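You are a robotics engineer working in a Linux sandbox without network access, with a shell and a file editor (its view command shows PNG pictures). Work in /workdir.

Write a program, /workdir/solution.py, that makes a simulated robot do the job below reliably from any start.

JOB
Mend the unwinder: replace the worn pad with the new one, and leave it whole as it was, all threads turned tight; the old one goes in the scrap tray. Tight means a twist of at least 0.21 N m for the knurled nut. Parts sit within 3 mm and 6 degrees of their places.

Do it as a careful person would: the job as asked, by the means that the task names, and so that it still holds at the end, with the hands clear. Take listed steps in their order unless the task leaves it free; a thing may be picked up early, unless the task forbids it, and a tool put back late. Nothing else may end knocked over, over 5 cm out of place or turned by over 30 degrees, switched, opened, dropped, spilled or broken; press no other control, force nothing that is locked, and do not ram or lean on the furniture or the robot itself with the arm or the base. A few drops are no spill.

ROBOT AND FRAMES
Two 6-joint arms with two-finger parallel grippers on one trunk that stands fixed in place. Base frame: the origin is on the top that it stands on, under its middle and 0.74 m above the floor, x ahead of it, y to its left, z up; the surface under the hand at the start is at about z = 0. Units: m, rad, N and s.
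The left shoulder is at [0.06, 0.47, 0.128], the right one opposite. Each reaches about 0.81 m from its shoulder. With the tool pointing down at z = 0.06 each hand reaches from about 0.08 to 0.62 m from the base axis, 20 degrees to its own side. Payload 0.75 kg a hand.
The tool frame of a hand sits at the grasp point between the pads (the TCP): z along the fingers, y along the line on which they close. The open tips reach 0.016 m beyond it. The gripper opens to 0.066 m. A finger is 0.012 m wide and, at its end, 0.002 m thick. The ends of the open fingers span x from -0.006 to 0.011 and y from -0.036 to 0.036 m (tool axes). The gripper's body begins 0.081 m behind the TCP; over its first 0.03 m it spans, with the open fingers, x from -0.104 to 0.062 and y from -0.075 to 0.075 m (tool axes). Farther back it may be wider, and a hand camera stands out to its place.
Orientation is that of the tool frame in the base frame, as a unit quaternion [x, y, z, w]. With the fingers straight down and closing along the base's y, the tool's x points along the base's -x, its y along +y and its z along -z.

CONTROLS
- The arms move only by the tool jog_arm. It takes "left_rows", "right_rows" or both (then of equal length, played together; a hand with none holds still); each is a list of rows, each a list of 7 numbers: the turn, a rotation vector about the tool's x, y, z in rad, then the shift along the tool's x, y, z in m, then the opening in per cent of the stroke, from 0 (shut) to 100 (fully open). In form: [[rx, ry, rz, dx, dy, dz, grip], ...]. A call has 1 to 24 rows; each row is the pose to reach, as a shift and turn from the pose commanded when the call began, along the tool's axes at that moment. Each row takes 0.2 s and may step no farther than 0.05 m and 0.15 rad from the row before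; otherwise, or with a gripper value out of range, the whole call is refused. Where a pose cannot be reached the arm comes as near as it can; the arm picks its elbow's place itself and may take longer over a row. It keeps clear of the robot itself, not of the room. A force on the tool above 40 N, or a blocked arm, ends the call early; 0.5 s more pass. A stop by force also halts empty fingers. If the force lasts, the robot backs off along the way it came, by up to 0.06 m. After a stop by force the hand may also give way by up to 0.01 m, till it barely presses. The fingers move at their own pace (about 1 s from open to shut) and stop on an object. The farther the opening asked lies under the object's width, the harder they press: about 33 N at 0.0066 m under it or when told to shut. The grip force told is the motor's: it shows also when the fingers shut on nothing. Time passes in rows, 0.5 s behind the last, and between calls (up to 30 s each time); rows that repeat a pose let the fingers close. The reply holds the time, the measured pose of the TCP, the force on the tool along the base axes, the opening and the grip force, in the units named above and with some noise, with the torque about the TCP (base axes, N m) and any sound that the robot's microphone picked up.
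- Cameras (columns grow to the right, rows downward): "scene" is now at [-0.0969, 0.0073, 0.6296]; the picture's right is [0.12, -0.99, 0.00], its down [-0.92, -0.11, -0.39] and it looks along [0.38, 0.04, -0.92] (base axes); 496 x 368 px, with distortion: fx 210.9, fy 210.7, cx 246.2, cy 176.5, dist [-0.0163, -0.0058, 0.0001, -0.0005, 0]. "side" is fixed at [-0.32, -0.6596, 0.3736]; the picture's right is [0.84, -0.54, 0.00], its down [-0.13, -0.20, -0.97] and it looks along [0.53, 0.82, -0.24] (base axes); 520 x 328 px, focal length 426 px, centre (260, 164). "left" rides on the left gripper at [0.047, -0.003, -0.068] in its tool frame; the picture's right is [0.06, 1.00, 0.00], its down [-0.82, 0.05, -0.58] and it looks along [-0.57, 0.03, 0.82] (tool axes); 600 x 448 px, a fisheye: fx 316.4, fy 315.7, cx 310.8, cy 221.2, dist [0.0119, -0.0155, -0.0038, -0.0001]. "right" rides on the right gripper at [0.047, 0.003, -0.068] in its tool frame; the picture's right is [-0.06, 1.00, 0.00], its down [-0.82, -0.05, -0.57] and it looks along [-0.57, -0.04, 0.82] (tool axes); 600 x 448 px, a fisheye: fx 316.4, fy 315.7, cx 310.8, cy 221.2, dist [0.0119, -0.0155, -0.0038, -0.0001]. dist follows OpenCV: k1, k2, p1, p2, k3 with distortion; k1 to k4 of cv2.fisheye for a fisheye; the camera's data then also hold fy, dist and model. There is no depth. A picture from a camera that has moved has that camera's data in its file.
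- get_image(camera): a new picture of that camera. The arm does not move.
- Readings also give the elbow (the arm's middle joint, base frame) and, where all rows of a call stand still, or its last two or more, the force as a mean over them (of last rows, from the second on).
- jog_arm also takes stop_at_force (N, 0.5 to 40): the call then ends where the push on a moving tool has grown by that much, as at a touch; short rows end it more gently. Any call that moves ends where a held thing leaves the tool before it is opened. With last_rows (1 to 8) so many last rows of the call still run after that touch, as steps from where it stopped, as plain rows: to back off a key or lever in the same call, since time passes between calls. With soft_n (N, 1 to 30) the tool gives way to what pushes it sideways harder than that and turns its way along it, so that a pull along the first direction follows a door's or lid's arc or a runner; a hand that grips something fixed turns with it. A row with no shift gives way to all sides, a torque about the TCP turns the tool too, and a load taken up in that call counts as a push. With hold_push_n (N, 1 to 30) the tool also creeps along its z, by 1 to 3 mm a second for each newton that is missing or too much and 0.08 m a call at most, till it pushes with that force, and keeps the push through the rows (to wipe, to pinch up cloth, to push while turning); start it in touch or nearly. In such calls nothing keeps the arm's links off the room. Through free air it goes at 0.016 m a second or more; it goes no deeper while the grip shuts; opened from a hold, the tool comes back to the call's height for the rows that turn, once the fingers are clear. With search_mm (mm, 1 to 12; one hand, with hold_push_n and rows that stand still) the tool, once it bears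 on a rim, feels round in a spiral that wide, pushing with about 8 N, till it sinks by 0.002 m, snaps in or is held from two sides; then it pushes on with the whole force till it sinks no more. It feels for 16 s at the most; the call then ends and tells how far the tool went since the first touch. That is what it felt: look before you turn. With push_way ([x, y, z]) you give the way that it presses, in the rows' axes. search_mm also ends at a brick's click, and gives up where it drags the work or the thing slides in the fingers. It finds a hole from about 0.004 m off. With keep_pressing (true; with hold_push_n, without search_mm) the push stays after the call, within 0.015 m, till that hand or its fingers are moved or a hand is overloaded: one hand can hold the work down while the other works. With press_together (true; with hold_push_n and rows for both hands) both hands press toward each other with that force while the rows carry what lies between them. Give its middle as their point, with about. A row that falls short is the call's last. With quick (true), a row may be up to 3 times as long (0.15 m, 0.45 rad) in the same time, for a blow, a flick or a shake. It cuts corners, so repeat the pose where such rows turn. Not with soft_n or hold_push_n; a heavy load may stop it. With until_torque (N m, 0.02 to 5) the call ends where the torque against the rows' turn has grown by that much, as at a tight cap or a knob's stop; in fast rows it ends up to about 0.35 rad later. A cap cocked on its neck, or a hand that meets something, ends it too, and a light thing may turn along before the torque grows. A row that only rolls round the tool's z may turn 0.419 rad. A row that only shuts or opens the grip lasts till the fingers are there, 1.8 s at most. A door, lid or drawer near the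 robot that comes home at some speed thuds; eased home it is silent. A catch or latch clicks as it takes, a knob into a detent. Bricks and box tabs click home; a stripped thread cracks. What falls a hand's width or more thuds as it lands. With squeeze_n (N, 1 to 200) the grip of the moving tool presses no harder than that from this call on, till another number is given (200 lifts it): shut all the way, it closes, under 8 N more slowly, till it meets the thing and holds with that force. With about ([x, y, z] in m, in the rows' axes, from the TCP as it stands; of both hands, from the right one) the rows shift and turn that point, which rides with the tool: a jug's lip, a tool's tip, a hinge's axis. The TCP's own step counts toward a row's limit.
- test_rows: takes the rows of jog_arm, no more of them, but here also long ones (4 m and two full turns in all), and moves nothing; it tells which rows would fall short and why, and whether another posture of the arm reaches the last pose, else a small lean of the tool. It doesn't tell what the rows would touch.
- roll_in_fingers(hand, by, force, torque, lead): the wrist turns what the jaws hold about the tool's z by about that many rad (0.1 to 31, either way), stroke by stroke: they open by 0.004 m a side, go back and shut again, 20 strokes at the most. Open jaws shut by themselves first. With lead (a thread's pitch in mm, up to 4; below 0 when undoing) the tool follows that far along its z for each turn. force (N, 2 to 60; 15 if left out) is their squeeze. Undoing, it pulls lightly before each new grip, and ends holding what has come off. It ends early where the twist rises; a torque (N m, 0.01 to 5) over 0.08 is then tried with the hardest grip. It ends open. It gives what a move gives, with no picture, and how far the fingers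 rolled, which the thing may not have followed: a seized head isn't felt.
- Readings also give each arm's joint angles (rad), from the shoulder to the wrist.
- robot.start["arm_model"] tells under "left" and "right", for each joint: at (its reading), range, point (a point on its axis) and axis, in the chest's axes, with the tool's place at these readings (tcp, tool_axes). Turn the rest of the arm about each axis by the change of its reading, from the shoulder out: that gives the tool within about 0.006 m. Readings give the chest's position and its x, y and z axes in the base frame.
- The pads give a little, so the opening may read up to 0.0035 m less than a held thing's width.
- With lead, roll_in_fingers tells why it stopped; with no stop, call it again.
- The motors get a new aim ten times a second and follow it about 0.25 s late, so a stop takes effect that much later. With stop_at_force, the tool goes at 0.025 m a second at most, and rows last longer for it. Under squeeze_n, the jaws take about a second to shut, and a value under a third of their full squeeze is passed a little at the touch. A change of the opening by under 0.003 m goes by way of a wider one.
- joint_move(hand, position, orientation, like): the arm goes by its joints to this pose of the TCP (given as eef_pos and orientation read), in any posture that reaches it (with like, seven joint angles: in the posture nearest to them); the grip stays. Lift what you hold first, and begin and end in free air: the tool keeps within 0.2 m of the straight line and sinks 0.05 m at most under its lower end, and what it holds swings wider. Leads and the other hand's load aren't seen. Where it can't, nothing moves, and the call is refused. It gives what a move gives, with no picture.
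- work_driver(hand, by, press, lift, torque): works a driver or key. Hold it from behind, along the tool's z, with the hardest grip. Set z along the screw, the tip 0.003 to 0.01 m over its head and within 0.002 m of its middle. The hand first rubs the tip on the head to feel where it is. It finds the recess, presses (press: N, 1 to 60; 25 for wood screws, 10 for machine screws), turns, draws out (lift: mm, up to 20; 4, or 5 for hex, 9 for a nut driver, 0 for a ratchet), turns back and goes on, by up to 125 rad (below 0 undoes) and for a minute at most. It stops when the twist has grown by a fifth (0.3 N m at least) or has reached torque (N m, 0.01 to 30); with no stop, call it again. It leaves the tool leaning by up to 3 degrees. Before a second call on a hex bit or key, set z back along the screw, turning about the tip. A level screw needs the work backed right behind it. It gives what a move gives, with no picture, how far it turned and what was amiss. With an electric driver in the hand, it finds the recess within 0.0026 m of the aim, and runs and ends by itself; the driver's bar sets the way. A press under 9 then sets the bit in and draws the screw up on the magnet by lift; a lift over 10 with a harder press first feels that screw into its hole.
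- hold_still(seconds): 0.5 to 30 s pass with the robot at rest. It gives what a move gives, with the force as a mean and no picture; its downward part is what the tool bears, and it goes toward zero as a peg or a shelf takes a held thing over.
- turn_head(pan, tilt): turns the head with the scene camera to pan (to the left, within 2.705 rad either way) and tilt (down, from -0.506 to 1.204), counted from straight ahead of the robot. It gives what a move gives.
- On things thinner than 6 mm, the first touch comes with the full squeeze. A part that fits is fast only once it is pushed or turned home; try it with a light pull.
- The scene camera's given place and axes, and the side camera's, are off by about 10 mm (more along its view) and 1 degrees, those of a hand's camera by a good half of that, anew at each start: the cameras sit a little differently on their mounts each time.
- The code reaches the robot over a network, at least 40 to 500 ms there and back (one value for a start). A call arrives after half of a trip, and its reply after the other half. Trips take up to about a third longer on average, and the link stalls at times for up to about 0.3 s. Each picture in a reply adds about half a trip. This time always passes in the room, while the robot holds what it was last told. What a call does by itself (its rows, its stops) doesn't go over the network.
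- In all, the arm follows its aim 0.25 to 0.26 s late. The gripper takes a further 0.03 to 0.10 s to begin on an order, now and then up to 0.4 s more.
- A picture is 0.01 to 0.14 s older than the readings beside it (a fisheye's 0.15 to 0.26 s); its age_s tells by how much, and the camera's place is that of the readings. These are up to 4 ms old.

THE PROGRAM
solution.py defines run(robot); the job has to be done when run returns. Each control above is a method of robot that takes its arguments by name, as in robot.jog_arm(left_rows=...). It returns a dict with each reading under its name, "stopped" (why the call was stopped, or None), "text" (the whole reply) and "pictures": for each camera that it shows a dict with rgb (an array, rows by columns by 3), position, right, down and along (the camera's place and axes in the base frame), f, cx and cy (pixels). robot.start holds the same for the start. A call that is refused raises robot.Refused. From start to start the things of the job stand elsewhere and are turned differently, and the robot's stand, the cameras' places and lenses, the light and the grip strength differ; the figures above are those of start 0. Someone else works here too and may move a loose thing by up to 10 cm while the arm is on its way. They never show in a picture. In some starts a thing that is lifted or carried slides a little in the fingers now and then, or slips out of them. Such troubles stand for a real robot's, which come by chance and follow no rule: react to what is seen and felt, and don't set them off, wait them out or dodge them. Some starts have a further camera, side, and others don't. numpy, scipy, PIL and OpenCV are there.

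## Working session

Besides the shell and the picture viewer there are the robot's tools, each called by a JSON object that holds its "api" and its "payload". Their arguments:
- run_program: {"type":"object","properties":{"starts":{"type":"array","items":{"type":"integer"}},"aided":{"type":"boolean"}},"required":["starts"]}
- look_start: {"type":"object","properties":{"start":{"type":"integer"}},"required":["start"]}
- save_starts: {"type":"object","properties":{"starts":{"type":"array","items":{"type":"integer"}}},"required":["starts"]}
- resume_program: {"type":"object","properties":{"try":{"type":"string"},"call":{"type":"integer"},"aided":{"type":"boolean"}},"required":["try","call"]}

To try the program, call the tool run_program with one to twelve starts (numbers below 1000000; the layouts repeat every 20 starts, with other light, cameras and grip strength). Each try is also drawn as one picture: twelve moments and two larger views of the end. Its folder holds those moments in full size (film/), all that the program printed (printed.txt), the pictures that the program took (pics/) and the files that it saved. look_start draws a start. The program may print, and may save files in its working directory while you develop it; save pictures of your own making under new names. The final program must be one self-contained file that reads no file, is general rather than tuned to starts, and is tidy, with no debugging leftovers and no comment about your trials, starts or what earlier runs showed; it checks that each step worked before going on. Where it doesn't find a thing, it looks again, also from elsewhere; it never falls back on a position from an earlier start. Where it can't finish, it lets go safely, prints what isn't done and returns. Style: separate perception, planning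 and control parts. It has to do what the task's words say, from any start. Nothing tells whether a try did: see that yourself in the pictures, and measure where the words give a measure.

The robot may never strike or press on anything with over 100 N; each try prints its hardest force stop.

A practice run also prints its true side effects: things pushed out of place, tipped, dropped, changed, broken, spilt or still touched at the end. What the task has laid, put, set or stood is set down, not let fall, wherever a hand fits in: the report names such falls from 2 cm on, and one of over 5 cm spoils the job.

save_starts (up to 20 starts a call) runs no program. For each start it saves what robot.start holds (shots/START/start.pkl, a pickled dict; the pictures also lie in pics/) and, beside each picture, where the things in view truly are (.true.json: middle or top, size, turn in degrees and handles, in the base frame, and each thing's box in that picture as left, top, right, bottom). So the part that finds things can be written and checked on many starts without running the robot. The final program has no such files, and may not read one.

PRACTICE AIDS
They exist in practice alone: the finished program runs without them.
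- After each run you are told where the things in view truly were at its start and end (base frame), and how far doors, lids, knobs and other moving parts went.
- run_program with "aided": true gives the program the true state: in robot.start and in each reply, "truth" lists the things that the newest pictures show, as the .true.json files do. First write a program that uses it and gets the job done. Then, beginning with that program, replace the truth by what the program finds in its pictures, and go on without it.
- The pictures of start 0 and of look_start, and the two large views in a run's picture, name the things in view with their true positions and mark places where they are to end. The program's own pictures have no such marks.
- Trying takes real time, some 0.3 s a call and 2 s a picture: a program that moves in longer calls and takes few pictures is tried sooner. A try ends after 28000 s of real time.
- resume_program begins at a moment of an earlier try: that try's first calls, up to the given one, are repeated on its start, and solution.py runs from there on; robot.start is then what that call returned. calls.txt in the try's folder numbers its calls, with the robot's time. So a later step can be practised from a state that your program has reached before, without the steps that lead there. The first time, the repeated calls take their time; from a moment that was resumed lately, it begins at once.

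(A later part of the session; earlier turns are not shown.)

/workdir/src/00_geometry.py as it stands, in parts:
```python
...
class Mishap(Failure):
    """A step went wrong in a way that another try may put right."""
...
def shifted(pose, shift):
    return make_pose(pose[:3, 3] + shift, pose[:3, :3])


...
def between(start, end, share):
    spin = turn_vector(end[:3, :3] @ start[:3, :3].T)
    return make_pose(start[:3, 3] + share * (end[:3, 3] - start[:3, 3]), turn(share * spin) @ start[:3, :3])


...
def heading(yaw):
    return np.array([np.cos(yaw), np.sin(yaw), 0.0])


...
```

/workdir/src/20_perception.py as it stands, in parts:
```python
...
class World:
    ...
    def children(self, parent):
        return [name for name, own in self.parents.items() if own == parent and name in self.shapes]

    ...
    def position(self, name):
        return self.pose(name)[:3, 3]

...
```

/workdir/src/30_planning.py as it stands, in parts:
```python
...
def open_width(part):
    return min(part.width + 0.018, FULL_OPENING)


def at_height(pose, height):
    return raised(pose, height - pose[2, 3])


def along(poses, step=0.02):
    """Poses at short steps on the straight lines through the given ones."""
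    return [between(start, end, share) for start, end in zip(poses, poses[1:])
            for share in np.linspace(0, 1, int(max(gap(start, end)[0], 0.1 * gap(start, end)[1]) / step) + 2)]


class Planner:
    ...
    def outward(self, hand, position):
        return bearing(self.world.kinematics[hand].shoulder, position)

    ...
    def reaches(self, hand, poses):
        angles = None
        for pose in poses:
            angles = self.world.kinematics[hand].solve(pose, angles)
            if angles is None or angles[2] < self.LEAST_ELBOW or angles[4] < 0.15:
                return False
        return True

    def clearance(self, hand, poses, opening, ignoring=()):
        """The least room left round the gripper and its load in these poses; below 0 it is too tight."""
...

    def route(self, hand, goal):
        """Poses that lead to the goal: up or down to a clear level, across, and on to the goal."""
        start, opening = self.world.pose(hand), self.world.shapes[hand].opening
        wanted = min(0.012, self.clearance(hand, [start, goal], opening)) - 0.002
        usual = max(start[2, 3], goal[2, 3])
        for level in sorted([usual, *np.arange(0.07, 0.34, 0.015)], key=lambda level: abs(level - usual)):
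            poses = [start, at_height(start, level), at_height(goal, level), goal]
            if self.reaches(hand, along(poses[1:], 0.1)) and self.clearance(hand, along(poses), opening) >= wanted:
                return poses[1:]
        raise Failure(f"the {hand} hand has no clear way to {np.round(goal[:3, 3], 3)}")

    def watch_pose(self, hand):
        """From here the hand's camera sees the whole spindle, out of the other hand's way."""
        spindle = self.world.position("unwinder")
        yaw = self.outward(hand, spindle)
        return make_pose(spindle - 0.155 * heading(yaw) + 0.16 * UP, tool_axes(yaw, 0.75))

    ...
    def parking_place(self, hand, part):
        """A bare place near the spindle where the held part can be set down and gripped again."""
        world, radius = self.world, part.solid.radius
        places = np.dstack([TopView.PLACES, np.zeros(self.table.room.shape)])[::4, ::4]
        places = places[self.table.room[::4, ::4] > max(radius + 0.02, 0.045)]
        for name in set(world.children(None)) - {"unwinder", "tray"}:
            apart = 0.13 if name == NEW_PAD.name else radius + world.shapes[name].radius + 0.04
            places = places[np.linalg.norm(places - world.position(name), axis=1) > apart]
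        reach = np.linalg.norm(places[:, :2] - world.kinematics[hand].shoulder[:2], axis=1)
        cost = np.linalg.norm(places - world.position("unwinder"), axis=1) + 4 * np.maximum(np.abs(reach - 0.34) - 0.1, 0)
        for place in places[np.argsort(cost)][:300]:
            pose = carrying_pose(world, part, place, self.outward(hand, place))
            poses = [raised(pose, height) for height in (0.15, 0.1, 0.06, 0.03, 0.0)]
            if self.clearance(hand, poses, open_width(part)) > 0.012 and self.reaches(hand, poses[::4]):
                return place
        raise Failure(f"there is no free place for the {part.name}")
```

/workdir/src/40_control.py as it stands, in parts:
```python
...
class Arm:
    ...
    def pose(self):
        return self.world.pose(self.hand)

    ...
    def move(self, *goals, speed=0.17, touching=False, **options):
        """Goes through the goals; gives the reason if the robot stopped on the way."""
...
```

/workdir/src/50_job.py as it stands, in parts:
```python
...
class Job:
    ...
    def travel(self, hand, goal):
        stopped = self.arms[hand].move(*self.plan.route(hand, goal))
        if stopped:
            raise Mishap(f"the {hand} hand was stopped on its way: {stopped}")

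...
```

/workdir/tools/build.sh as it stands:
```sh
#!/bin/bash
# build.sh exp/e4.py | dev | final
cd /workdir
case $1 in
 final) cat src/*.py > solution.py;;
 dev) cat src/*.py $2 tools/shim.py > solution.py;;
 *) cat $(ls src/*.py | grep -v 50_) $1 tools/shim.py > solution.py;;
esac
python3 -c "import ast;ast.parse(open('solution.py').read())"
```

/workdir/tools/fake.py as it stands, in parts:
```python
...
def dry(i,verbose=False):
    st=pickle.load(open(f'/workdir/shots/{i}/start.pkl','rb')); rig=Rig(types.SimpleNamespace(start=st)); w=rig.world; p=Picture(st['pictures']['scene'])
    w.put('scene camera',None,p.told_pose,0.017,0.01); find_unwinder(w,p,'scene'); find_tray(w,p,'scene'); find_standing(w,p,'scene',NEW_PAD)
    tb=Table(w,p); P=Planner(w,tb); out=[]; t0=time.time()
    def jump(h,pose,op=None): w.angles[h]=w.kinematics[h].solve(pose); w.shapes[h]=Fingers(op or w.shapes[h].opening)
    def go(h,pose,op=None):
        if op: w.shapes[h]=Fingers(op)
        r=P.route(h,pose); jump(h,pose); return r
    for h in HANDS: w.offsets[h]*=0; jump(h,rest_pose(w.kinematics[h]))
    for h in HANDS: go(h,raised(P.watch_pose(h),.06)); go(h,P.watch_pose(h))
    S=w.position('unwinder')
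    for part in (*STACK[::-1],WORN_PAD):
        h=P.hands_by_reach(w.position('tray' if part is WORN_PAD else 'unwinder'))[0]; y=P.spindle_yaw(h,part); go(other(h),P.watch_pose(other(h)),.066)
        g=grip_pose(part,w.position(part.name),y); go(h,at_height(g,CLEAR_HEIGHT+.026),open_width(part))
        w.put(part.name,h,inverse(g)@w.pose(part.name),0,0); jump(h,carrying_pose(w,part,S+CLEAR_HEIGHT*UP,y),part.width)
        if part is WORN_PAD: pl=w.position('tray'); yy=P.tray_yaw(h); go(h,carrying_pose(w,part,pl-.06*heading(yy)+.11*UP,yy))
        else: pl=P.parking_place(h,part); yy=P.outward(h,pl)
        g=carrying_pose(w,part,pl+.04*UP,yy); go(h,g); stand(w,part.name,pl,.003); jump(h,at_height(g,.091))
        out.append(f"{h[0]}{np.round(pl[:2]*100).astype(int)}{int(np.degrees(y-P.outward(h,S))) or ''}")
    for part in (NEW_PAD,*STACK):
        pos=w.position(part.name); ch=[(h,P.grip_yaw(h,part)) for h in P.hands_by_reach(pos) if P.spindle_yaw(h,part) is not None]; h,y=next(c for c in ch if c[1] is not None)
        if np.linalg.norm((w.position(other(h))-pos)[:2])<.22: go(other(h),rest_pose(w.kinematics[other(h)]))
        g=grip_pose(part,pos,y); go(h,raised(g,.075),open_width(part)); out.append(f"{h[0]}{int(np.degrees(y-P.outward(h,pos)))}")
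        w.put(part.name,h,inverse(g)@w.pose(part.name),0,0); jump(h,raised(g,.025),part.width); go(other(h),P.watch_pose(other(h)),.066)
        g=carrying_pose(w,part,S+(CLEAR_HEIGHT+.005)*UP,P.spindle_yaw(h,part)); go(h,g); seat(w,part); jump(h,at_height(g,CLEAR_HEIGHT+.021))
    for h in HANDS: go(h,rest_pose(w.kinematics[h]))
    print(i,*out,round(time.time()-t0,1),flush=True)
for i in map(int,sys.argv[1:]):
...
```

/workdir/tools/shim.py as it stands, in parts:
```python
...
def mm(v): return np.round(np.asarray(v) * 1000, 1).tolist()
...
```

View /workdir/view/a.png

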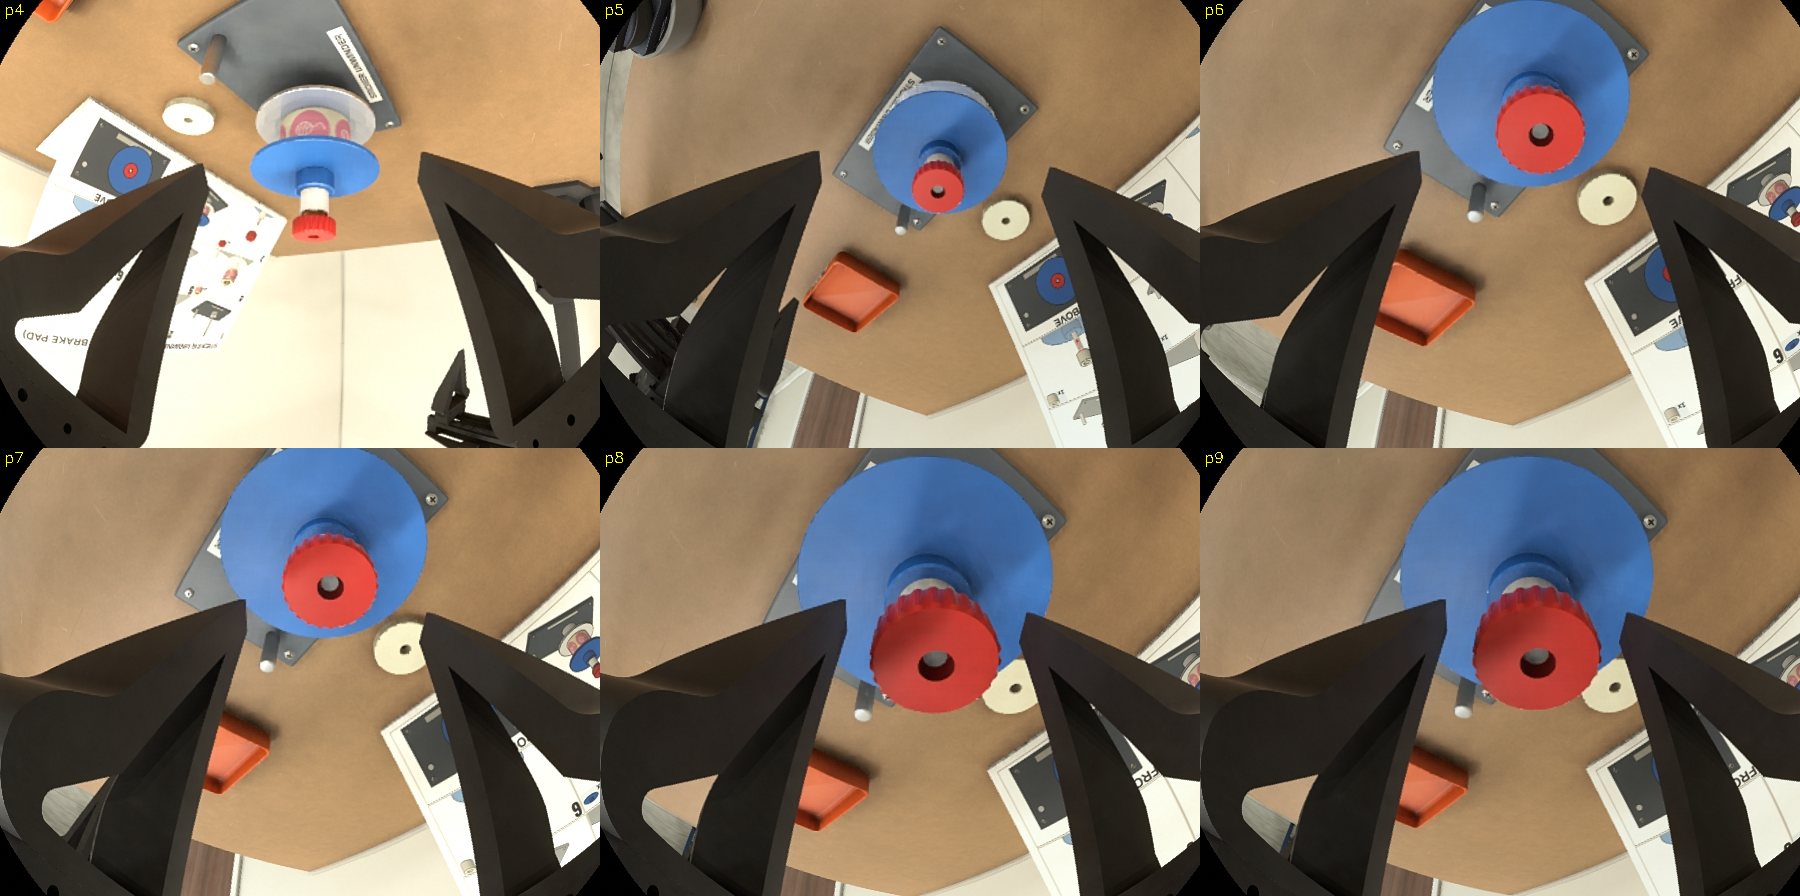

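```bash
cd /workdir && python3 - <<'E'
import re
p='src/30_planning.py'; s=open(p).read()
old=s[s.index("    def route(self, hand, goal):"):s.index("    def watch_pose(")]
new='''    def route(self, hand, goal, detours=(0, 0.08, 0.16)):
        """Poses that lead to the goal, or None: to a clear level, across it, and on to the goal.

        A detour bends the way across toward the arm's shoulder.
        """
        start, opening = self.world.pose(hand), self.world.shapes[hand].opening
        wanted = min(0.012, self.clearance(hand, [start, goal], opening)) - 0.002
        usual, middle = max(start[2, 3], goal[2, 3]), between(start, goal, 0.5)
        levels = sorted([usual, *np.arange(0.07, 0.34, 0.015)], key=lambda level: abs(level - usual))
        for detour in detours:
            bend = [shifted(middle, -detour * heading(self.outward(hand, middle[:3, 3])))] if detour else []
            for level in levels:
                poses = [start, *(at_height(pose, level) for pose in (start, *bend, goal)), goal]
                if self.clearance(hand, along(poses), opening) >= wanted and self.reaches(hand, along(poses[1:], 0.1)):
                    return poses[1:]
        return None

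'''
s=s.replace(old,new)
s=s.replace('''            if self.clearance(hand, poses, open_width(part)) > 0.012 and self.reaches(hand, poses[::4]):
                return place''','''            if (self.clearance(hand, poses, open_width(part)) > 0.012 and self.reaches(hand, poses[::4])
                    and self.route(hand, poses[3], detours=[0])):
                return place''')
open(p,'w').write(s)
p='src/50_job.py'; s=open(p).read()
s=s.replace('''        stopped = self.arms[hand].move(*self.plan.route(hand, goal))
''','''        route = self.plan.route(hand, goal)
        if route is None:
            raise Mishap(f"the {hand} hand has no clear way to {np.round(goal[:3, 3], 3)}")
        stopped = self.arms[hand].move(*route)
''')
open(p,'w').write(s)
p='tools/fake.py'; s=open(p).read()
s=s.replace("r=P.route(h,pose); jump(h,pose); return r","r=P.route(h,pose); assert r,(h,mm(w.position(h)),mm(pose[:3,3]),w.children(h),out); out.append('*'*(len(r)>3)); jump(h,pose); return r")
s=s.replace("print(i,*out,","print(i,*filter(None,out),")
open(p,'w').write(s)
E
(python3 tools/fake.py $(seq 0 9) > /tmp/a.txt & python3 tools/fake.py $(seq 10 19) > /tmp/b.txt; wait); cat /tmp/a.txt /tmp/b.txt
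```

```text
0 l[ 2 17] l[-5 17] l[-8 27] l[29 33] l[41 35] r[ 19 -21]14 l-11 l0 l0 l0 l0 l0 8.4
1 l[ 1 17] l[-6 17] l[24 32] l[-6 26] l[-17  20] r[ 20 -24] l-11 l0 * l0 l0 * l0 l0 8.9
2 l[35 15] l[32 22] l[ 7 16] l[25 27] l[38 31] r[ 30 -22] l-11 l0 l0 l0 l0 l0 1.8
3 r[  5 -19] r[ 12 -23] r[ -6 -17] r[ 26 -21] r[ 37 -27] r[ 21 -33] l-11 r0 r0 r0 r0 r0 1.2
4 FAIL AssertionError(('left', [343.6, 50.0, 168.0], [219.7, 470.0, 320.0], [], ['', '', '', '', '', '', '', 'l[40 20]', '', '', '', 'l[20 11]', '', '', '', 'l[29 20]', '', '', '', 'l[17 19]', '', '', '', 'l[38 31]', '', '', '', '', 'r[ 39 -22]', '', 'l-17', '', '', '', 'l0', '', '', '', 'l0', '', '', '', 'l0', '', '', '', '', 'l0', '', '', '', 'l0', '', ''])) 30
5 l[26 21] l[24 28] l[ 0 17] l[-7 27] l[30 45] r[ 29 -22] l-11 l0 l0 l0 l0 l0 1.5
6 l[38 20] l[31 22] l[23 28] l[37 28] l[44 38] r[ 38 -22] l-11 l0 l0 l0 l0 l0 1.8
7 l[ 1 17] l[23 23] l[-10  20] l[ 7 23] l[25 34] r[ 20 -27] l-34 l0 l0 * l0 l0 l0 5.5
8 r[  5 -17] r[ 11 -22] r[ -6 -17] r[ 34 -32] r[ 46 -34] r[ 21 -32] l-11 r0 * r0 * r0 r0 r0 3.4
9 l[30 21] l[26 27] l[ 1 17] l[13  9] l[34 34] r[ 29 -21] l-11 l0 l0 l0 l0 l0 2.0
10 l[25 21] l[31 17] l[25 32] l[-1 17] l[-8 27] r[ 28 -22] l-11 l0 l0 l0 l0 l0 2.0
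11 l[28 13] l[23 19] l[ 1 17] l[26 26] l[-13  16] r[ 20 -22] l-5 * l0 * l0 l0 l0 l0 4.4
12 l[30 10] l[10 14] l[ 0 17] l[31 29] l[-10  28] r[ 24 -29] l-11 l0 l0 l0 l0 l0 3.5
13 l[30 19] l[17 20] l[24 28] l[35 34] l[-6 25] r[ 29 -23] l-11 l0 l0 l0 l0 l0 2.1
14 l[-4 17] l[-2 25] l[-14  17] l[18 28] l[-13  32] r[ 18 -22]14 l11 l0 l0 * l0 l0 l0 5.8
15 l[40 19] l[14 11] l[34 28] l[13 20] l[ 1 17] r[ 37 -22] l-11 l0 l0 l0 l0 l0 4.5
16 l[35 21] l[28 23] l[34 32] l[20 27] l[ 7 21] r[ 40 -22] l28 l0 l0 l0 l0 l0 2.1
17 l[ 1 17] l[-6 17] l[26 26] l[-6 26] l[-17  17] r[ 18 -22]14 l-11 * l0 * l0 l0 * l0 l0 6.6
18 l[25 22] l[18 22] l[ 8 19] l[24 31] l[36 35] r[ 30 -21] l40 l0 l0 l0 l0 l0 1.5
19 l[31 11] l[31 19] l[ 5 17] l[24 26] l[35 32] r[ 25 -26] l11 l0 l0 l0 l0 l0 2.9
```

```bash
cd /workdir && python3 - <<'E'
p='src/30_planning.py'; s=open(p).read()
old=s[s.index("        for detour in detours:"):s.index("        return None\n\n    def watch_pose(")]
new='''        for detour in detours:
            bend = shifted(middle, -detour * heading(self.outward(hand, middle[:3, 3])))
            for level in levels:
                lifted, bent, above = (at_height(pose, level) for pose in (start, bend, goal))
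                for poses in ([[lifted, bent, above], [lifted, bent], [bent, above]] if detour else [[lifted, above]]):
                    if (self.clearance(hand, along([start, *poses, goal]), opening) >= wanted
                            and self.reaches(hand, along([*poses, goal], 0.1))):
                        return [*poses, goal]
'''
s=s.replace(old,new)
s=s.replace('''        cost = np.linalg.norm(places - world.position("unwinder"), axis=1) + 4 * np.maximum(np.abs(reach - 0.34) - 0.1, 0)
''','''        cost = np.linalg.norm(places - world.position("unwinder"), axis=1) + 4 * np.maximum(np.abs(reach - 0.34) - 0.1, 0)
        cost += 2 * np.maximum(0.12 - places[:, 0], 0)  # beside the mast there is little room
''')
open(p,'w').write(s)
p='tools/fake.py'; s=open(p).read()
s=s.replace("out.append('*'*(len(r)>3))","out.append('*'*(not np.allclose(r[0][:2,3],w.position(h)[:2]) or not np.allclose(r[-2][:2,3],pose[:2,3]) or len(r)>3))")
open(p,'w').write(s)
E
(python3 tools/fake.py $(seq 0 9) > /tmp/a.txt & python3 tools/fake.py $(seq 10 19) > /tmp/b.txt; wait); cat /tmp/a.txt /tmp/b.txt; tools/build.sh dev exp/x1.py
```

```text
0 l[29 33] l[ 5 20] l[40 35] l[30 43] l[40 50] r[ 19 -21]14 l-11 l0 l0 l0 l0 l0 2.9
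1 l[24 32] l[29 39] l[ 1 17] l[37 40] l[30 50] r[ 20 -24] l-11 l0 l0 l0 l0 l0 4.2
2 l[35 15] l[32 22] l[24 28] l[11 23] l[38 31] r[ 30 -22] l-28 l0 l0 l0 l0 l0 1.6
3 r[ 26 -22] r[ 12 -23] r[ 36 -27] r[  5 -17] r[ 35 -41] r[ 21 -33] l-11 r0 r0 r0 r0 r0 1.3
4 l[40 20] l[20 11] l[29 20] l[17 19] l[38 31] r[ 39 -22] l-17 l0 l0 l0 l0 l0 * 2.6
5 l[26 21] l[24 28] l[30 45] l[41 51] l[ 0 17] r[ 29 -22] l-11 l0 l0 * l0 l0 l0 2.8
6 l[38 20] l[31 22] l[23 28] l[37 28] l[44 38] r[ 38 -22] l-11 l0 l0 l0 l0 l0 1.8
7 l[23 23] l[16 26] l[ 5 22] l[25 32] l[30 45] r[ 20 -27] l-11 l0 l0 l0 l0 l0 3.5
8 r[ 11 -22] r[  5 -17] r[ 35 -33] r[ 30 -45] r[ 48 -38] r[ 21 -32] l-11 r0 * r0 r0 r0 r0 2.8
9 l[30 21] l[26 27] l[34 34] l[13  9] l[48 38] r[ 29 -21] l-11 l0 l0 l0 l0 l0 2.3
10 l[25 21] l[31 17] l[25 32] l[30 44] l[41 50] r[ 28 -22] l-11 l0 * l0 l0 l0 l0 2.4
11 l[28 13] l[23 19] l[26 28] l[30 40] l[ 1 17] r[ 20 -22] l-5 l0 l0 l0 l0 l0 3.2
12 l[30 10] l[10 14] l[30 31] l[ 6 21] l[43 35] r[ 24 -29] l-11 l0 l0 l0 l0 l0 3.6
13 l[30 19] l[17 20] l[24 28] l[35 34] l[30 46] r[ 29 -23] l-11 l0 l0 l0 l0 l0 2.3
14 l[18 28] l[30 53] l[-4 17] l[10 31] l[-11  31] r[ 18 -22]14 l45 l0 l0 l0 * l0 l0 5.2
15 l[40 19] l[14 11] l[34 28] l[13 20] l[43 39] r[ 37 -22] l-11 l0 l0 l0 l0 l0 3.8
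16 l[35 21] l[28 23] l[34 32] l[20 27] l[43 43] r[ 40 -22] l28 l0 l0 l0 l0 l0 1.5
17 l[26 26] l[34 28] l[28 37] l[42 29] l[ 1 17] r[ 18 -22]14 l-11 l0 l0 l0 l0 l0 3.7
18 l[25 22] l[18 22] l[26 33] l[10 20] l[41 37] r[ 30 -21] l40 l0 l0 l0 l0 l0 1.6
19 l[31 11] l[31 19] l[24 26] l[11 25] l[37 32] r[ 25 -26] l-40 l0 l0 l0 l0 l0 2.9
```

{"api": "run_program", "payload": {"starts": [9,2,3], "aided": true}}

```text
start 9: the program crashed; ended at 426 s after 243 calls; force stops 0; side effects: unwinder pad is still touched; picture: runs/010_start9/film.png
truly, at the start (base frame, m): new pad middle [0.14, 0.209, 0.005], turned 131.0 degrees; spool platter middle [0.24, 0.05, 0.055], turned -90.0 degrees; sticker roll middle [0.24, 0.05, 0.06], turned -90.0 degrees; top flange middle [0.24, 0.05, 0.089], turned -90.0 degrees; spacer sleeve middle [0.24, 0.05, 0.108], turned -90.0 degrees; knurled nut middle [0.24, 0.05, 0.125], turned -90.0 degrees; pad tray top [0.29, -0.22, 0.004], turned -90.0 degrees; unwinder leaflet middle [0.5, 0.05, 0.133], turned -83.0 degrees; scrap tray middle [0.29, -0.22, 0.013], turned -90.0 degrees
truly, at the end (base frame, m): new pad middle [0.24, 0.051, 0.118], turned 151.0 degrees; spool platter middle [0.487, 0.378, 0.019], turned -36.0 degrees; sticker roll middle [0.13, 0.074, 0.02], turned -103.0 degrees; top flange middle [0.353, 0.333, 0.01], turned -52.0 degrees; spacer sleeve middle [0.265, 0.277, 0.009], turned -67.0 degrees; knurled nut middle [0.275, 0.204, 0.009], turned 131.0 degrees; worn pad middle [0.28, -0.218, 0.009], turned -158.0 degrees; pad tray top [0.293, -0.218, 0.004], turned -90.0 degrees; scrap tray middle [0.293, -0.218, 0.013], turned -90.0 degrees; unwinder leaflet middle [0.5, 0.05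, 0.133], turned -83.0 degrees
Traceback (most recent call last):
  File "solution.py", line 1559, in run
    try: _run0(robot)
         ~~~~~^^^^^^^
  File "solution.py", line 1478, in run
    job.put_on(part)
    ~~~~~~~~~~^^^^^^
  File "solution.py", line 1464, in put_on
    self.slide_home(part, yaw)
    ~~~~~~~~~~~~~~~^^^^^^^^^^^
  File "solution.py", line 1548, in g
    trace('==', name, *[getattr(x, 'name', x if isinstance(x, str) else '') for x in a]); return f(self, *a, **k)
                                                                                                 ~^^^^^^^^^^^^^^^
  File "solution.py", line 1393, in slide_home
    raise Mishap(f"the {part.name} sticks on the spindle")
<run_path>.Mishap: the new pad sticks on the spindle

start 2: the program crashed; ended at 389 s after 231 calls; force stops 0; side effects: unwinder pad is still touched; picture: runs/010_start2/film.png
truly, at the start (base frame, m): new pad middle [0.202, 0.152, 0.005], turned -43.0 degrees; spool platter middle [0.24, 0.05, 0.055], turned -90.0 degrees; sticker roll middle [0.24, 0.05, 0.06], turned -90.0 degrees; top flange middle [0.24, 0.05, 0.089], turned -90.0 degrees; spacer sleeve middle [0.24, 0.05, 0.108], turned -90.0 degrees; knurled nut middle [0.24, 0.05, 0.125], turned -90.0 degrees; pad tray top [0.29, -0.22, 0.004], turned -90.0 degrees; scrap tray middle [0.29, -0.22, 0.013], turned -90.0 degrees; unwinder leaflet middle [0.54, 0.121, 0.133], turned -96.0 degrees
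truly, at the end (base frame, m): new pad middle [0.24, 0.05, 0.118], turned -9.0 degrees; spool platter middle [0.366, 0.31, 0.019], turned -51.0 degrees; sticker roll middle [0.102, 0.235, 0.02], turned -102.0 degrees; top flange middle [0.223, 0.284, 0.01], turned -71.0 degrees; spacer sleeve middle [0.31, 0.225, 0.009], turned -68.0 degrees; knurled nut middle [0.344, 0.156, 0.009], turned 137.0 degrees; pad tray top [0.29, -0.22, 0.004], turned -90.0 degrees; scrap tray middle [0.29, -0.22, 0.013], turned -90.0 degrees; unwinder leaflet middle [0.54, 0.121, 0.133], turned -96.0 degrees
Traceback (most recent call last):
  File "solution.py", line 1559, in run
    try: _run0(robot)
         ~~~~~^^^^^^^
  File "solution.py", line 1478, in run
    job.put_on(part)
    ~~~~~~~~~~^^^^^^
  File "solution.py", line 1464, in put_on
    self.slide_home(part, yaw)
    ~~~~~~~~~~~~~~~^^^^^^^^^^^
  File "solution.py", line 1548, in g
    trace('==', name, *[getattr(x, 'name', x if isinstance(x, str) else '') for x in a]); return f(self, *a, **k)
                                                                                                 ~^^^^^^^^^^^^^^^
  File "solution.py", line 1393, in slide_home
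    raise Mishap(f"the {part.name} sticks on the spindle")
<run_path>.Mishap: the new pad sticks on the spindle

start 3: the program crashed; ended at 411 s after 250 calls; force stops 0; side effects: none; picture: runs/010_start3/film.png
truly, at the start (base frame, m): new pad middle [0.069, 0.153, 0.005], turned -99.0 degrees; spool platter middle [0.14, -0.05, 0.055], turned -90.0 degrees; sticker roll middle [0.14, -0.05, 0.06], turned -90.0 degrees; top flange middle [0.14, -0.05, 0.089], turned -90.0 degrees; spacer sleeve middle [0.14, -0.05, 0.108], turned -90.0 degrees; knurled nut middle [0.14, -0.05, 0.125], turned -90.0 degrees; pad tray top [0.19, -0.32, 0.004], turned -90.0 degrees; scrap tray middle [0.19, -0.32, 0.013], turned -90.0 degrees
truly, at the end (base frame, m): new pad middle [0.14, -0.051, 0.031], turned -80.0 degrees; spool platter middle [-0.011, -0.119, 0.019], turned -61.0 degrees; sticker roll middle [0.298, -0.238, 0.02], turned -125.0 degrees; top flange middle [0.317, -0.441, 0.01], turned -164.0 degrees; spacer sleeve middle [0.225, -0.202, 0.009], turned -111.0 degrees; knurled nut middle [0.083, -0.233, 0.009], turned 65.0 degrees; worn pad middle [0.191, -0.326, 0.009], turned -164.0 degrees; pad tray top [0.19, -0.32, 0.004], turned -90.0 degrees; scrap tray middle [0.19, -0.32, 0.013], turned -90.0 degrees
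Traceback (most recent call last):
  File "solution.py", line 1559, in run
    try: _run0(robot)
         ~~~~~^^^^^^^
  File "solution.py", line 1478, in run
    job.put_on(part)
    ~~~~~~~~~~^^^^^^
  File "solution.py", line 1459, in put_on
    self.pick_up(part)
    ~~~~~~~~~~~~^^^^^^
  File "solution.py", line 1548, in g
    trace('==', name, *[getattr(x, 'name', x if isinstance(x, str) else '') for x in a]); return f(self, *a, **k)
                                                                                                 ~^^^^^^^^^^^^^^^
  File "solution.py", line 1285, in pick_up
    self.reach_round(hand, part, self.plan.grip_yaw(hand, part) or yaw, find)
    ~~~~~~~~~~~~~~~~^^^^^^^^^^^^^^^^^^^^^^^^^^^^^^^^^^^^^^^^^^^^^^^^^^^^^^^^^
  File "solution.py", line 1242, in reach_round
    find()
    ~~~~^^
  File "solution.py", line 1274, in find
    raise Mishap(f"the {part.name} is no longer where it was")
<run_path>.Mishap: the platter is no longer where it was
```

```bash
cd /workdir; for s in 9 2 3; do echo "--- $s"; grep -E '^==|^!!|STOPPED' runs/010_start$s/trace.txt | cut -c1-220; done; tail -42 runs/010_start9/trace.txt | cut -c1-220
```

```text
--- 9
== survey
== draw_off left nut
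== unscrew left
== park nut
== draw_off left sleeve
== park sleeve
== draw_off left flange
== park flange
== draw_off left roll
== park roll
== draw_off left platter
== park platter
== draw_off right worn pad
== scrap worn pad
== pick_up new pad
== start_on_spindle new pad
== slide_home new pad 
#243 t=426.1  left 21 stop_at_force=25 at [241.4, 58.9, 134.6] yaw -66.0 lean 33.9 open 52.2 F [-2.5, 3.7, -2.7] STOPPED stopped in row 6 (left hand): the force on the tool changed by as much as was asked; the commanded 
!! Mishap the new pad sticks on the spindle
--- 2
== survey
== draw_off left nut
== unscrew left
== park nut
== draw_off left sleeve
== park sleeve
== draw_off left flange
== park flange
== draw_off left roll
== park roll
== draw_off left platter
== park platter
== draw_off right worn pad
== scrap worn pad
== pick_up new pad
== start_on_spindle new pad
== slide_home new pad 
#231 t=389.4  left 22 stop_at_force=25 at [240.2, 48.4, 134.2] yaw -67.1 lean 32.5 open 52.8 F [-1.6, 3.5, -1.0] STOPPED stopped in row 7 (left hand): the force on the tool changed by as much as was asked; the commanded 
!! Mishap the new pad sticks on the spindle
--- 3
== survey
== draw_off right nut
== unscrew right
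== park nut
== draw_off right sleeve
== park sleeve
== draw_off right flange
== park flange
== draw_off right roll
== park roll
== draw_off right platter
== park platter
== draw_off right worn pad
== scrap worn pad
== pick_up new pad
== start_on_spindle new pad
== slide_home new pad 
== pick_up platter
!! Mishap the platter is no longer where it was
    f94 p64 left new pad share 0.84 moved 2.1 0.1 mid [140.6, 210.8, 5.0] tilt [0.0, 0.0] true ([140.0, 209.0, 5.0], 0)
#219 t=388.9  left 7 at [139.4, 213.9, 42.2] yaw -84.6 lean 31.9 open 66.0 F [2.1, -3.8, -3.8]
#220 picture p65 left
    f95 p65 left new pad share 0.82 moved 2.7 0.5 mid [142.0, 211.5, 5.0] tilt [0.0, 0.0] true ([140.0, 209.0, 5.0], 0)
#221 t=391.0  left 4 at [141.6, 215.6, 35.9] yaw -84.3 lean 31.4 open 66.0 F [0.9, -0.7, -1.5]
#222 t=393.0  left 6 at [144.0, 215.3, 22.8] yaw -83.6 lean 31.8 open 66.0 F [2.0, -1.3, -0.2]
#223 picture p66 left
    f96 p66 left new pad share 0.71 moved 1.8 0.7 mid [141.4, 211.5, 5.0] tilt [0.0, 0.0] true ([140.0, 209.0, 5.0], 0)
#224 t=395.3  left 4 at [141.0, 215.5, 22.1] yaw -83.7 lean 31.2 open 66.0 F [2.6, -4.1, -1.3]
#225 t=396.8  left 4 at [140.4, 218.3, 20.9] yaw -83.4 lean 31.3 open 66.0 F [-0.2, -1.5, -3.2]
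#226 t=398.4  left 4 at [140.7, 215.6, 21.5] yaw -83.7 lean 32.0 open 66.0 F [1.0, -1.2, -1.4]
#227 t=399.9  left 4 at [141.3, 218.1, 20.1] yaw -83.8 lean 31.2 open 66.0 F [-0.4, -2.3, -2.1]
#228 t=401.5  left 4 at [140.1, 216.7, 21.4] yaw -84.0 lean 31.8 open 66.0 F [-3.0, -0.2, -1.5]
#229 t=403.5  left 3 at [141.4, 215.6, 22.5] yaw -83.9 lean 32.2 open 52.2 F [0.2, -2.1, -0.2]
#230 t=405.7  left 7 at [140.6, 214.5, 50.6] yaw -84.0 lean 32.9 open 52.2 F [-2.4, 1.9, 0.6]
#231 picture p67 left
    f97 p67 left new pad share 0.96 moved 1.2 0.6 mid [141.0, 210.9, 34.0] tilt [-0.0, 0.1] true ([140.0, 208.0, 33.0], 1)
== start_on_spindle new pad
#232 t=410.7  right 19 at [191.3, -93.9, 156.8] yaw 70.8 lean 42.3 open 66.1 F [-0.7, -0.4, -1.3]
#233 t=414.4  left 14 at [244.0, 61.1, 164.8] yaw -65.9 lean 31.7 open 52.2 F [1.0, -1.1, -0.5]
#234 picture p68 left
    f98 p68 left unwinder share 0.99 moved 5.8 1.0
    f99 p68 left new pad share 0.92 moved 0.1 0.1 mid [248.9, 58.4, 145.9] tilt [-0.5, -1.9] true ([246.0, 54.0, 145.0], 2)
#235 picture p69 right
    f100 p69 right unwinder share 0.80 moved 15.8 2.1
    f101 p69 right new pad share 0.76 moved 0.4 0.7 mid [248.6, 58.9, 146.2] tilt [-0.5, -1.3] true ([246.0, 54.0, 145.0], 2)
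#236 t=417.2  left 5 at [242.1, 55.7, 163.9] yaw -66.1 lean 32.6 open 52.2 F [-0.4, -1.1, -0.4]
#237 t=418.8  left 4 at [243.0, 55.0, 161.9] yaw -66.2 lean 33.3 open 52.2 F [-0.3, -1.1, -0.3]
#238 t=420.4  left 4 at [242.6, 57.4, 157.6] yaw -66.3 lean 33.0 open 52.2 F [1.1, -1.4, -2.1]
#239 picture p70 right
    f102 p70 right unwinder share 0.76 moved 0.3 0.1
    f103 p70 right new pad share 0.68 moved 1.2 0.5 mid [243.3, 54.7, 140.7] tilt [-0.6, 0.9] true ([240.0, 50.0, 140.0], 1)
#240 picture p71 left
    f104 p71 left unwinder share 0.95 moved 1.3 0.2
    f105 p71 left new pad share 0.89 moved 0.4 1.1 mid [243.5, 53.9, 140.9] tilt [-0.5, 0.0] true ([240.0, 50.0, 140.0], 1)
#241 t=423.4  left 7 at [242.1, 57.0, 144.2] yaw -66.1 lean 33.0 open 52.2 F [-0.9, 2.2, -2.8]
#242 picture p72 right
    f106 p72 right unwinder share 0.83 moved 1.6 0.1
    f107 p72 right new pad share 0.67 moved 1.4 0.5 mid [242.9, 54.6, 126.7] tilt [0.2, 0.3] true ([240.0, 50.0, 126.0], 0)
== slide_home new pad 
#243 t=426.1  left 21 stop_at_force=25 at [241.4, 58.9, 134.6] yaw -66.0 lean 33.9 open 52.2 F [-2.5, 3.7, -2.7] STOPPED stopped in row 6 (left hand): the force on the tool changed by as much as was asked; the commanded 
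!! Mishap the new pad sticks on the spindle
```

View /workdir/runs/010_start9/film.png

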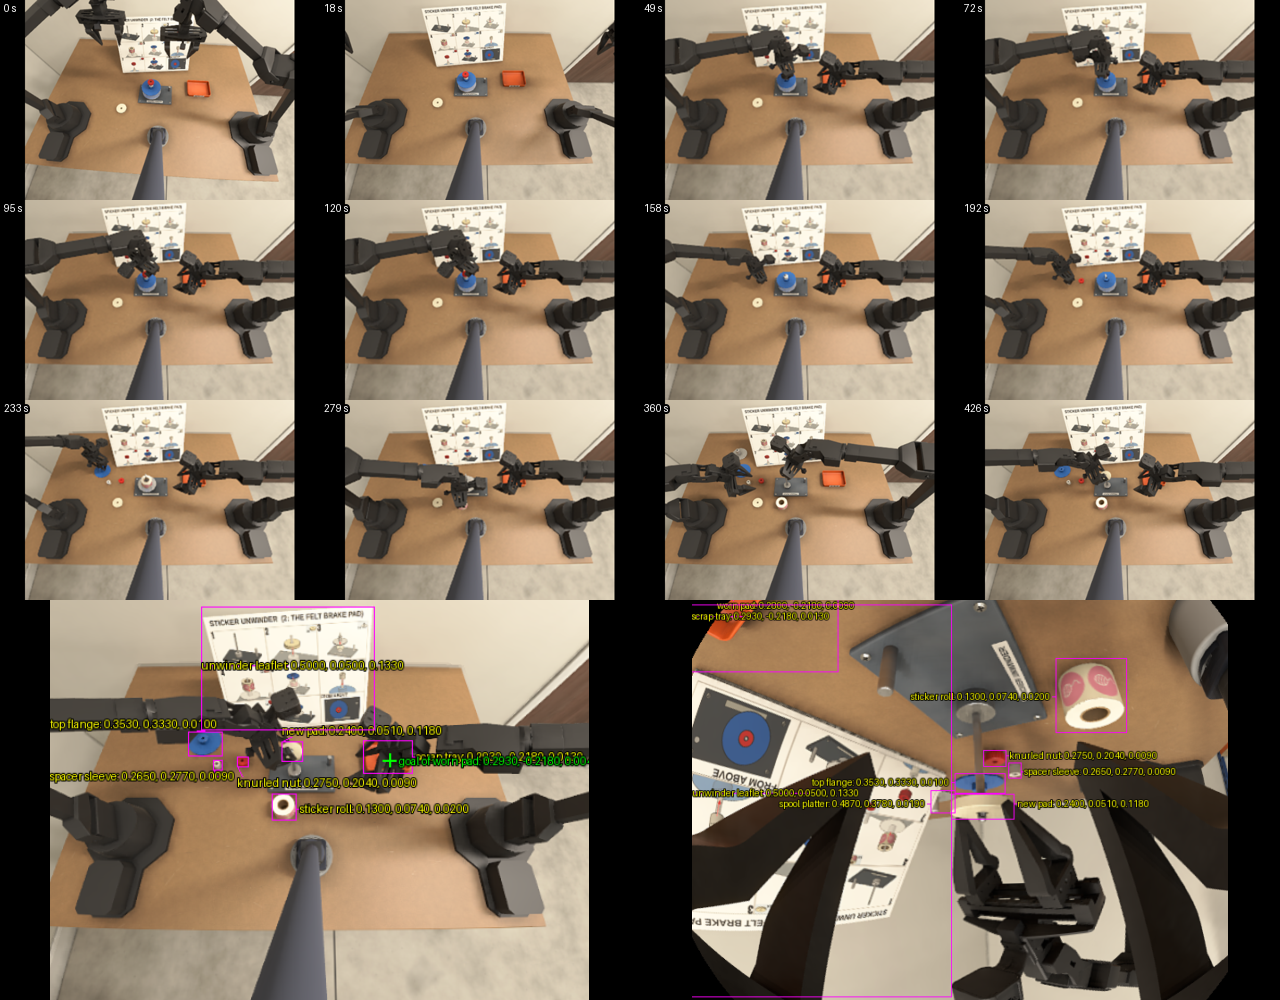

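```bash
cd /workdir && grep STOPPED runs/010_start9/trace.txt; awk '/== park platter/,/== draw_off right worn/' runs/010_start3/trace.txt | cut -c1-200;  awk '/== start_on_spindle/,0' runs/010_start3/trace.txt | cut -c1-200
```

```text
#243 t=426.1  left 21 stop_at_force=25 at [241.4, 58.9, 134.6] yaw -66.0 lean 33.9 open 52.2 F [-2.5, 3.7, -2.7] STOPPED stopped in row 6 (left hand): the force on the tool changed by as much as was asked; the commanded pose now lies on the row's line, as far along as the tool got
== park platter
#179 picture p53 scene
#180 t=295.5  right 14 at [-13.3, -169.7, 79.3] yaw 104.6 lean 0.9 open 23.1 F [-2.1, 2.1, -3.5]
#181 picture p54 right
    f70 p54 right platter share 0.84 moved 0.3 0.3 mid [-12.1, -173.4, 58.5] tilt [-0.5, -0.4] true ([-15.0, -176.0, 58.0], 1)
#182 t=297.7  right 6 at [-7.6, -170.3, 52.2] yaw 102.8 lean 0.6 open 23.1 F [0.1, -1.2, -2.0]
#183 t=299.7  right 7 at [-12.7, -168.5, 40.7] yaw 104.1 lean 0.9 open 23.1 F [1.3, -4.0, 2.6]
#184 t=301.1  right 3 at [-12.8, -168.1, 40.7] yaw 104.2 lean 1.0 open 36.2 F [1.2, -4.0, 0.4]
#185 t=303.3  right 8 at [-11.5, -165.1, 92.1] yaw 104.0 lean 1.8 open 36.2 F [0.2, 0.1, -0.4]
#186 picture p55 right
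    f71 p55 right platter share 0.95 moved 0.9 0.1 mid [-11.2, -172.2, 19.0] tilt [0.0, 0.0] true ([-14.0, -176.0, 19.0], 0)
== draw_off right worn pad
== start_on_spindle new pad
#227 t=368.6  right 20 at [112.9, -203.9, 159.5] yaw 78.9 lean 42.7 open 65.9 F [-1.9, 3.2, 1.0]
#228 t=372.3  left 15 at [143.1, -48.7, 166.4] yaw -81.0 lean 31.3 open 52.8 F [-1.3, 1.3, -1.7]
#229 picture p69 left
    f101 p69 left unwinder share 0.79 moved 4.1 0.8
    f102 p69 left new pad share 0.73 moved 0.1 0.2 mid [143.8, -51.3, 152.7] tilt [-0.8, -1.3] true ([137.0, -50.0, 150.0], 1)
#230 picture p70 right
    f103 p70 right unwinder share 0.81 moved 3.3 0.5
    f104 p70 right new pad share 0.75 moved 2.0 0.3 mid [143.4, -51.8, 150.9] tilt [-1.0, -1.3] true ([137.0, -50.0, 150.0], 1)
#231 t=374.4  left 5 at [147.8, -51.5, 164.4] yaw -80.3 lean 33.2 open 52.8 F [1.4, -5.4, 0.6]
#232 t=375.9  left 4 at [146.2, -47.1, 157.3] yaw -80.6 lean 32.4 open 52.8 F [-1.0, 1.7, -2.1]
#233 t=377.3  left 4 at [146.5, -49.0, 158.4] yaw -80.7 lean 33.0 open 52.8 F [0.8, -3.1, 0.0]
#234 picture p71 right
    f105 p71 right unwinder share 0.73 moved 0.2 0.0
    f106 p71 right new pad share 0.62 moved 0.0 0.0 mid [146.8, -52.1, 140.7] tilt [0.0, 0.4] true ([140.0, -50.0, 139.0], 1)
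    f107 p71 right new pad share 0.69 moved 1.3 1.3 mid [146.0, -51.6, 139.9] tilt [-1.0, 1.2] true ([140.0, -50.0, 139.0], 1)
    f108 p71 right new pad share 0.40 moved 0.0 0.0 mid [146.8, -52.3, 140.3] tilt [1.9, -10.9] true ([140.0, -50.0, 139.0], 1)
    f109 p71 right new pad share 0.63 moved 5.3 1.6 mid [146.7, -53.3, 134.2] tilt [-0.2, 11.6] true ([140.0, -50.0, 139.0], 1)
    f110 p71 right new pad share 0.25 moved 0.0 0.0 mid [146.8, -52.0, 140.9] tilt [3.6, -21.7] true ([140.0, -50.0, 139.0], 1)
    f111 p71 right new pad share 0.61 moved 2.8 4.5 mid [146.0, -53.3, 136.8] tilt [-3.4, 18.1] true ([140.0, -50.0, 139.0], 1)
    f112 p71 right new pad share 0.19 moved 0.0 0.0 mid [146.8, -51.9, 141.5] tilt [5.2, -31.6] true ([140.0, -50.0, 139.0], 1)
    f113 p71 right new pad share 0.32 moved 0.0 0.0 mid [147.1, -54.2, 138.9] tilt [-5.2, 32.2] true ([140.0, -50.0, 139.0], 1)
    f114 p71 right new pad share 0.61 moved 5.4 0.9 mid [146.7, -56.5, 140.1] tilt [0.5, -0.4] true ([140.0, -50.0, 139.0], 1)
    f115 p71 right new pad share 0.46 moved 0.0 0.0 mid [147.3, -55.5, 135.3] tilt [1.9, -10.9] true ([140.0, -50.0, 139.0], 1)
    f116 p71 right new pad share 0.70 moved 2.3 2.2 mid [145.3, -56.4, 134.5] tilt [0.2, 12.4] true ([140.0, -50.0, 139.0], 1)
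    f117 p71 right new pad share 0.20 moved 0.0 0.0 mid [147.3, -55.3, 135.8] tilt [3.6, -21.7] true ([140.0, -50.0, 139.0], 1)
    f118 p71 right new pad share 0.59 moved 3.9 5.1 mid [145.2, -56.0, 137.1] tilt [-3.9, 17.5] true ([140.0, -50.0, 139.0], 1)
    f119 p71 right new pad share 0.19 moved 0.0 0.0 mid [147.3, -55.1, 136.4] tilt [5.2, -31.6] true ([140.0, -50.0, 139.0], 1)
    f120 p71 right new pad share 0.30 moved 0.0 0.0 mid [147.6, -57.5, 133.9] tilt [-5.2, 32.2] true ([140.0, -50.0, 139.0], 1)
#235 picture p72 left
    f121 p72 left unwinder share 0.86 moved 1.1 0.2
    f122 p72 left new pad share 0.18 moved 0.0 0.0 mid [145.4, -56.0, 134.4] tilt [0.2, 12.4] true ([140.0, -50.0, 139.0], 1)
    f123 p72 left new pad share 0.69 moved 8.0 11.5 mid [146.8, -53.1, 139.6] tilt [0.1, 1.2] true ([140.0, -50.0, 139.0], 1)
    f124 p72 left new pad share 0.73 moved 7.4 2.0 mid [146.8, -52.9, 139.8] tilt [0.1, 0.9] true ([140.0, -50.0, 139.0], 1)
    f125 p72 left new pad share 0.17 moved 0.0 0.0 mid [145.7, -58.0, 134.0] tilt [-1.6, 23.1] true ([140.0, -50.0, 139.0], 1)
    f126 p72 left new pad share 0.50 moved 0.0 0.0 mid [145.0, -53.6, 133.6] tilt [3.9, -10.0] true ([140.0, -50.0, 139.0], 1)
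    f127 p72 left new pad share 0.18 moved 0.0 0.0 mid [146.0, -59.3, 134.7] tilt [-3.3, 33.0] true ([140.0, -50.0, 139.0], 1)
    f128 p72 left new pad share 0.30 moved 0.0 0.0 mid [144.8, -52.1, 134.1] tilt [5.7, -20.8] true ([140.0, -50.0, 139.0], 1)
    f129 p72 left new pad share 0.21 moved 0.0 0.0 mid [146.2, -60.5, 135.7] tilt [-4.7, 41.5] true ([140.0, -50.0, 139.0], 1)
    f130 p72 left new pad share 0.69 moved 13.4 11.0 mid [147.0, -53.8, 139.0] tilt [0.2, 1.6] true ([140.0, -50.0, 139.0], 1)
    f131 p72 left new pad share 0.71 moved 12.9 1.9 mid [146.9, -53.3, 139.4] tilt [0.1, 1.1] true ([140.0, -50.0, 139.0], 1)
    f132 p72 left new pad share 0.15 moved 0.0 0.0 mid [146.2, -61.2, 129.0] tilt [-1.6, 23.1] true ([140.0, -50.0, 139.0], 1)
    f133 p72 left new pad share 0.24 moved 0.0 0.0 mid [145.5, -56.8, 128.6] tilt [3.9, -10.0] true ([140.0, -50.0, 139.0], 1)
    f134 p72 left new pad share 0.19 moved 0.0 0.0 mid [146.5, -62.5, 129.7] tilt [-3.3, 33.0] true ([140.0, -50.0, 139.0], 1)
    f135 p72 left new pad share 0.29 moved 0.0 0.0 mid [145.3, -55.4, 129.0] tilt [5.7, -20.8] true ([140.0, -50.0, 139.0], 1)
    f136 p72 left new pad share 0.20 moved 0.0 0.0 mid [146.7, -63.7, 130.7] tilt [-4.7, 41.5] true ([140.0, -50.0, 139.0], 1)
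#236 t=384.4  left 7 at [146.0, -48.2, 144.6] yaw -80.2 lean 32.2 open 52.8 F [-1.8, 4.4, -3.9]
#237 picture p73 right
    f137 p73 right unwinder share 0.71 moved 0.1 0.0
    f138 p73 right new pad share 0.63 moved 1.6 0.4 mid [145.3, -51.4, 128.1] tilt [-0.1, 0.4] true ([139.0, -49.0, 127.0], 0)
== slide_home new pad 
#238 t=390.2  left 22 stop_at_force=25 at [146.8, -48.7, 54.4] yaw -80.5 lean 31.7 open 52.8 F [-0.4, 2.9, -1.9]
#239 picture p74 right
    f139 p74 right unwinder share 0.64 moved 0.1 0.0
    f140 p74 right new pad share 0.89 moved 1.9 0.4 mid [145.9, -51.2, 36.3] tilt [-0.2, -0.6] true ([140.0, -49.0, 36.0], 1)
#240 t=392.1  left 5 at [144.9, -49.1, 47.6] yaw -80.7 lean 31.8 open 52.8 F [-0.8, -0.4, 2.1]
#241 t=393.5  left 3 at [145.1, -49.8, 48.1] yaw -80.5 lean 32.1 open 65.9 F [-2.3, 0.1, -0.2]
#242 t=396.7  left 13 at [143.7, -50.8, 167.3] yaw -80.7 lean 32.0 open 65.9 F [-0.5, -3.0, -0.4]
#243 picture p75 right
    f141 p75 right unwinder+ share 0.69 moved 0.3 0.0
    f142 p75 right new pad share 1.00 moved 0.4 0.1 mid [145.9, -52.5, 31.0] tilt [-0.1, -0.0] true ([140.0, -51.0, 31.0], 0)
== pick_up platter
#244 t=402.1  left 21 at [220.5, 476.1, 314.0] yaw 0.5 lean 1.8 open 65.9 F [-3.1, -0.8, -6.3]
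#245 t=403.5  left 4 at [219.4, 474.9, 315.6] yaw -0.0 lean 1.5 open 65.9 F [-2.0, 1.6, -0.5]
#246 t=405.1  right 3 at [114.1, -205.2, 156.7] yaw 78.7 lean 42.0 open 42.0 F [2.2, 2.6, -0.1]
#247 t=408.8  right 15 at [-11.2, -167.8, 113.5] yaw 103.5 lean 0.9 open 42.0 F [-0.4, 5.4, -0.9]
#248 picture p76 right
    f143 p76 right platter share 0.95 moved 3.8 0.3 mid [-13.2, -175.0, 19.0] tilt [0.0, 0.0] true ([-14.0, -176.0, 19.0], 0)
#249 t=411.3  right 7 at [-12.7, -171.3, 68.7] yaw 103.9 lean 0.5 open 42.0 F [-1.6, 4.4, -1.2]
#250 picture p77 right
!! Mishap the platter is no longer where it was
```

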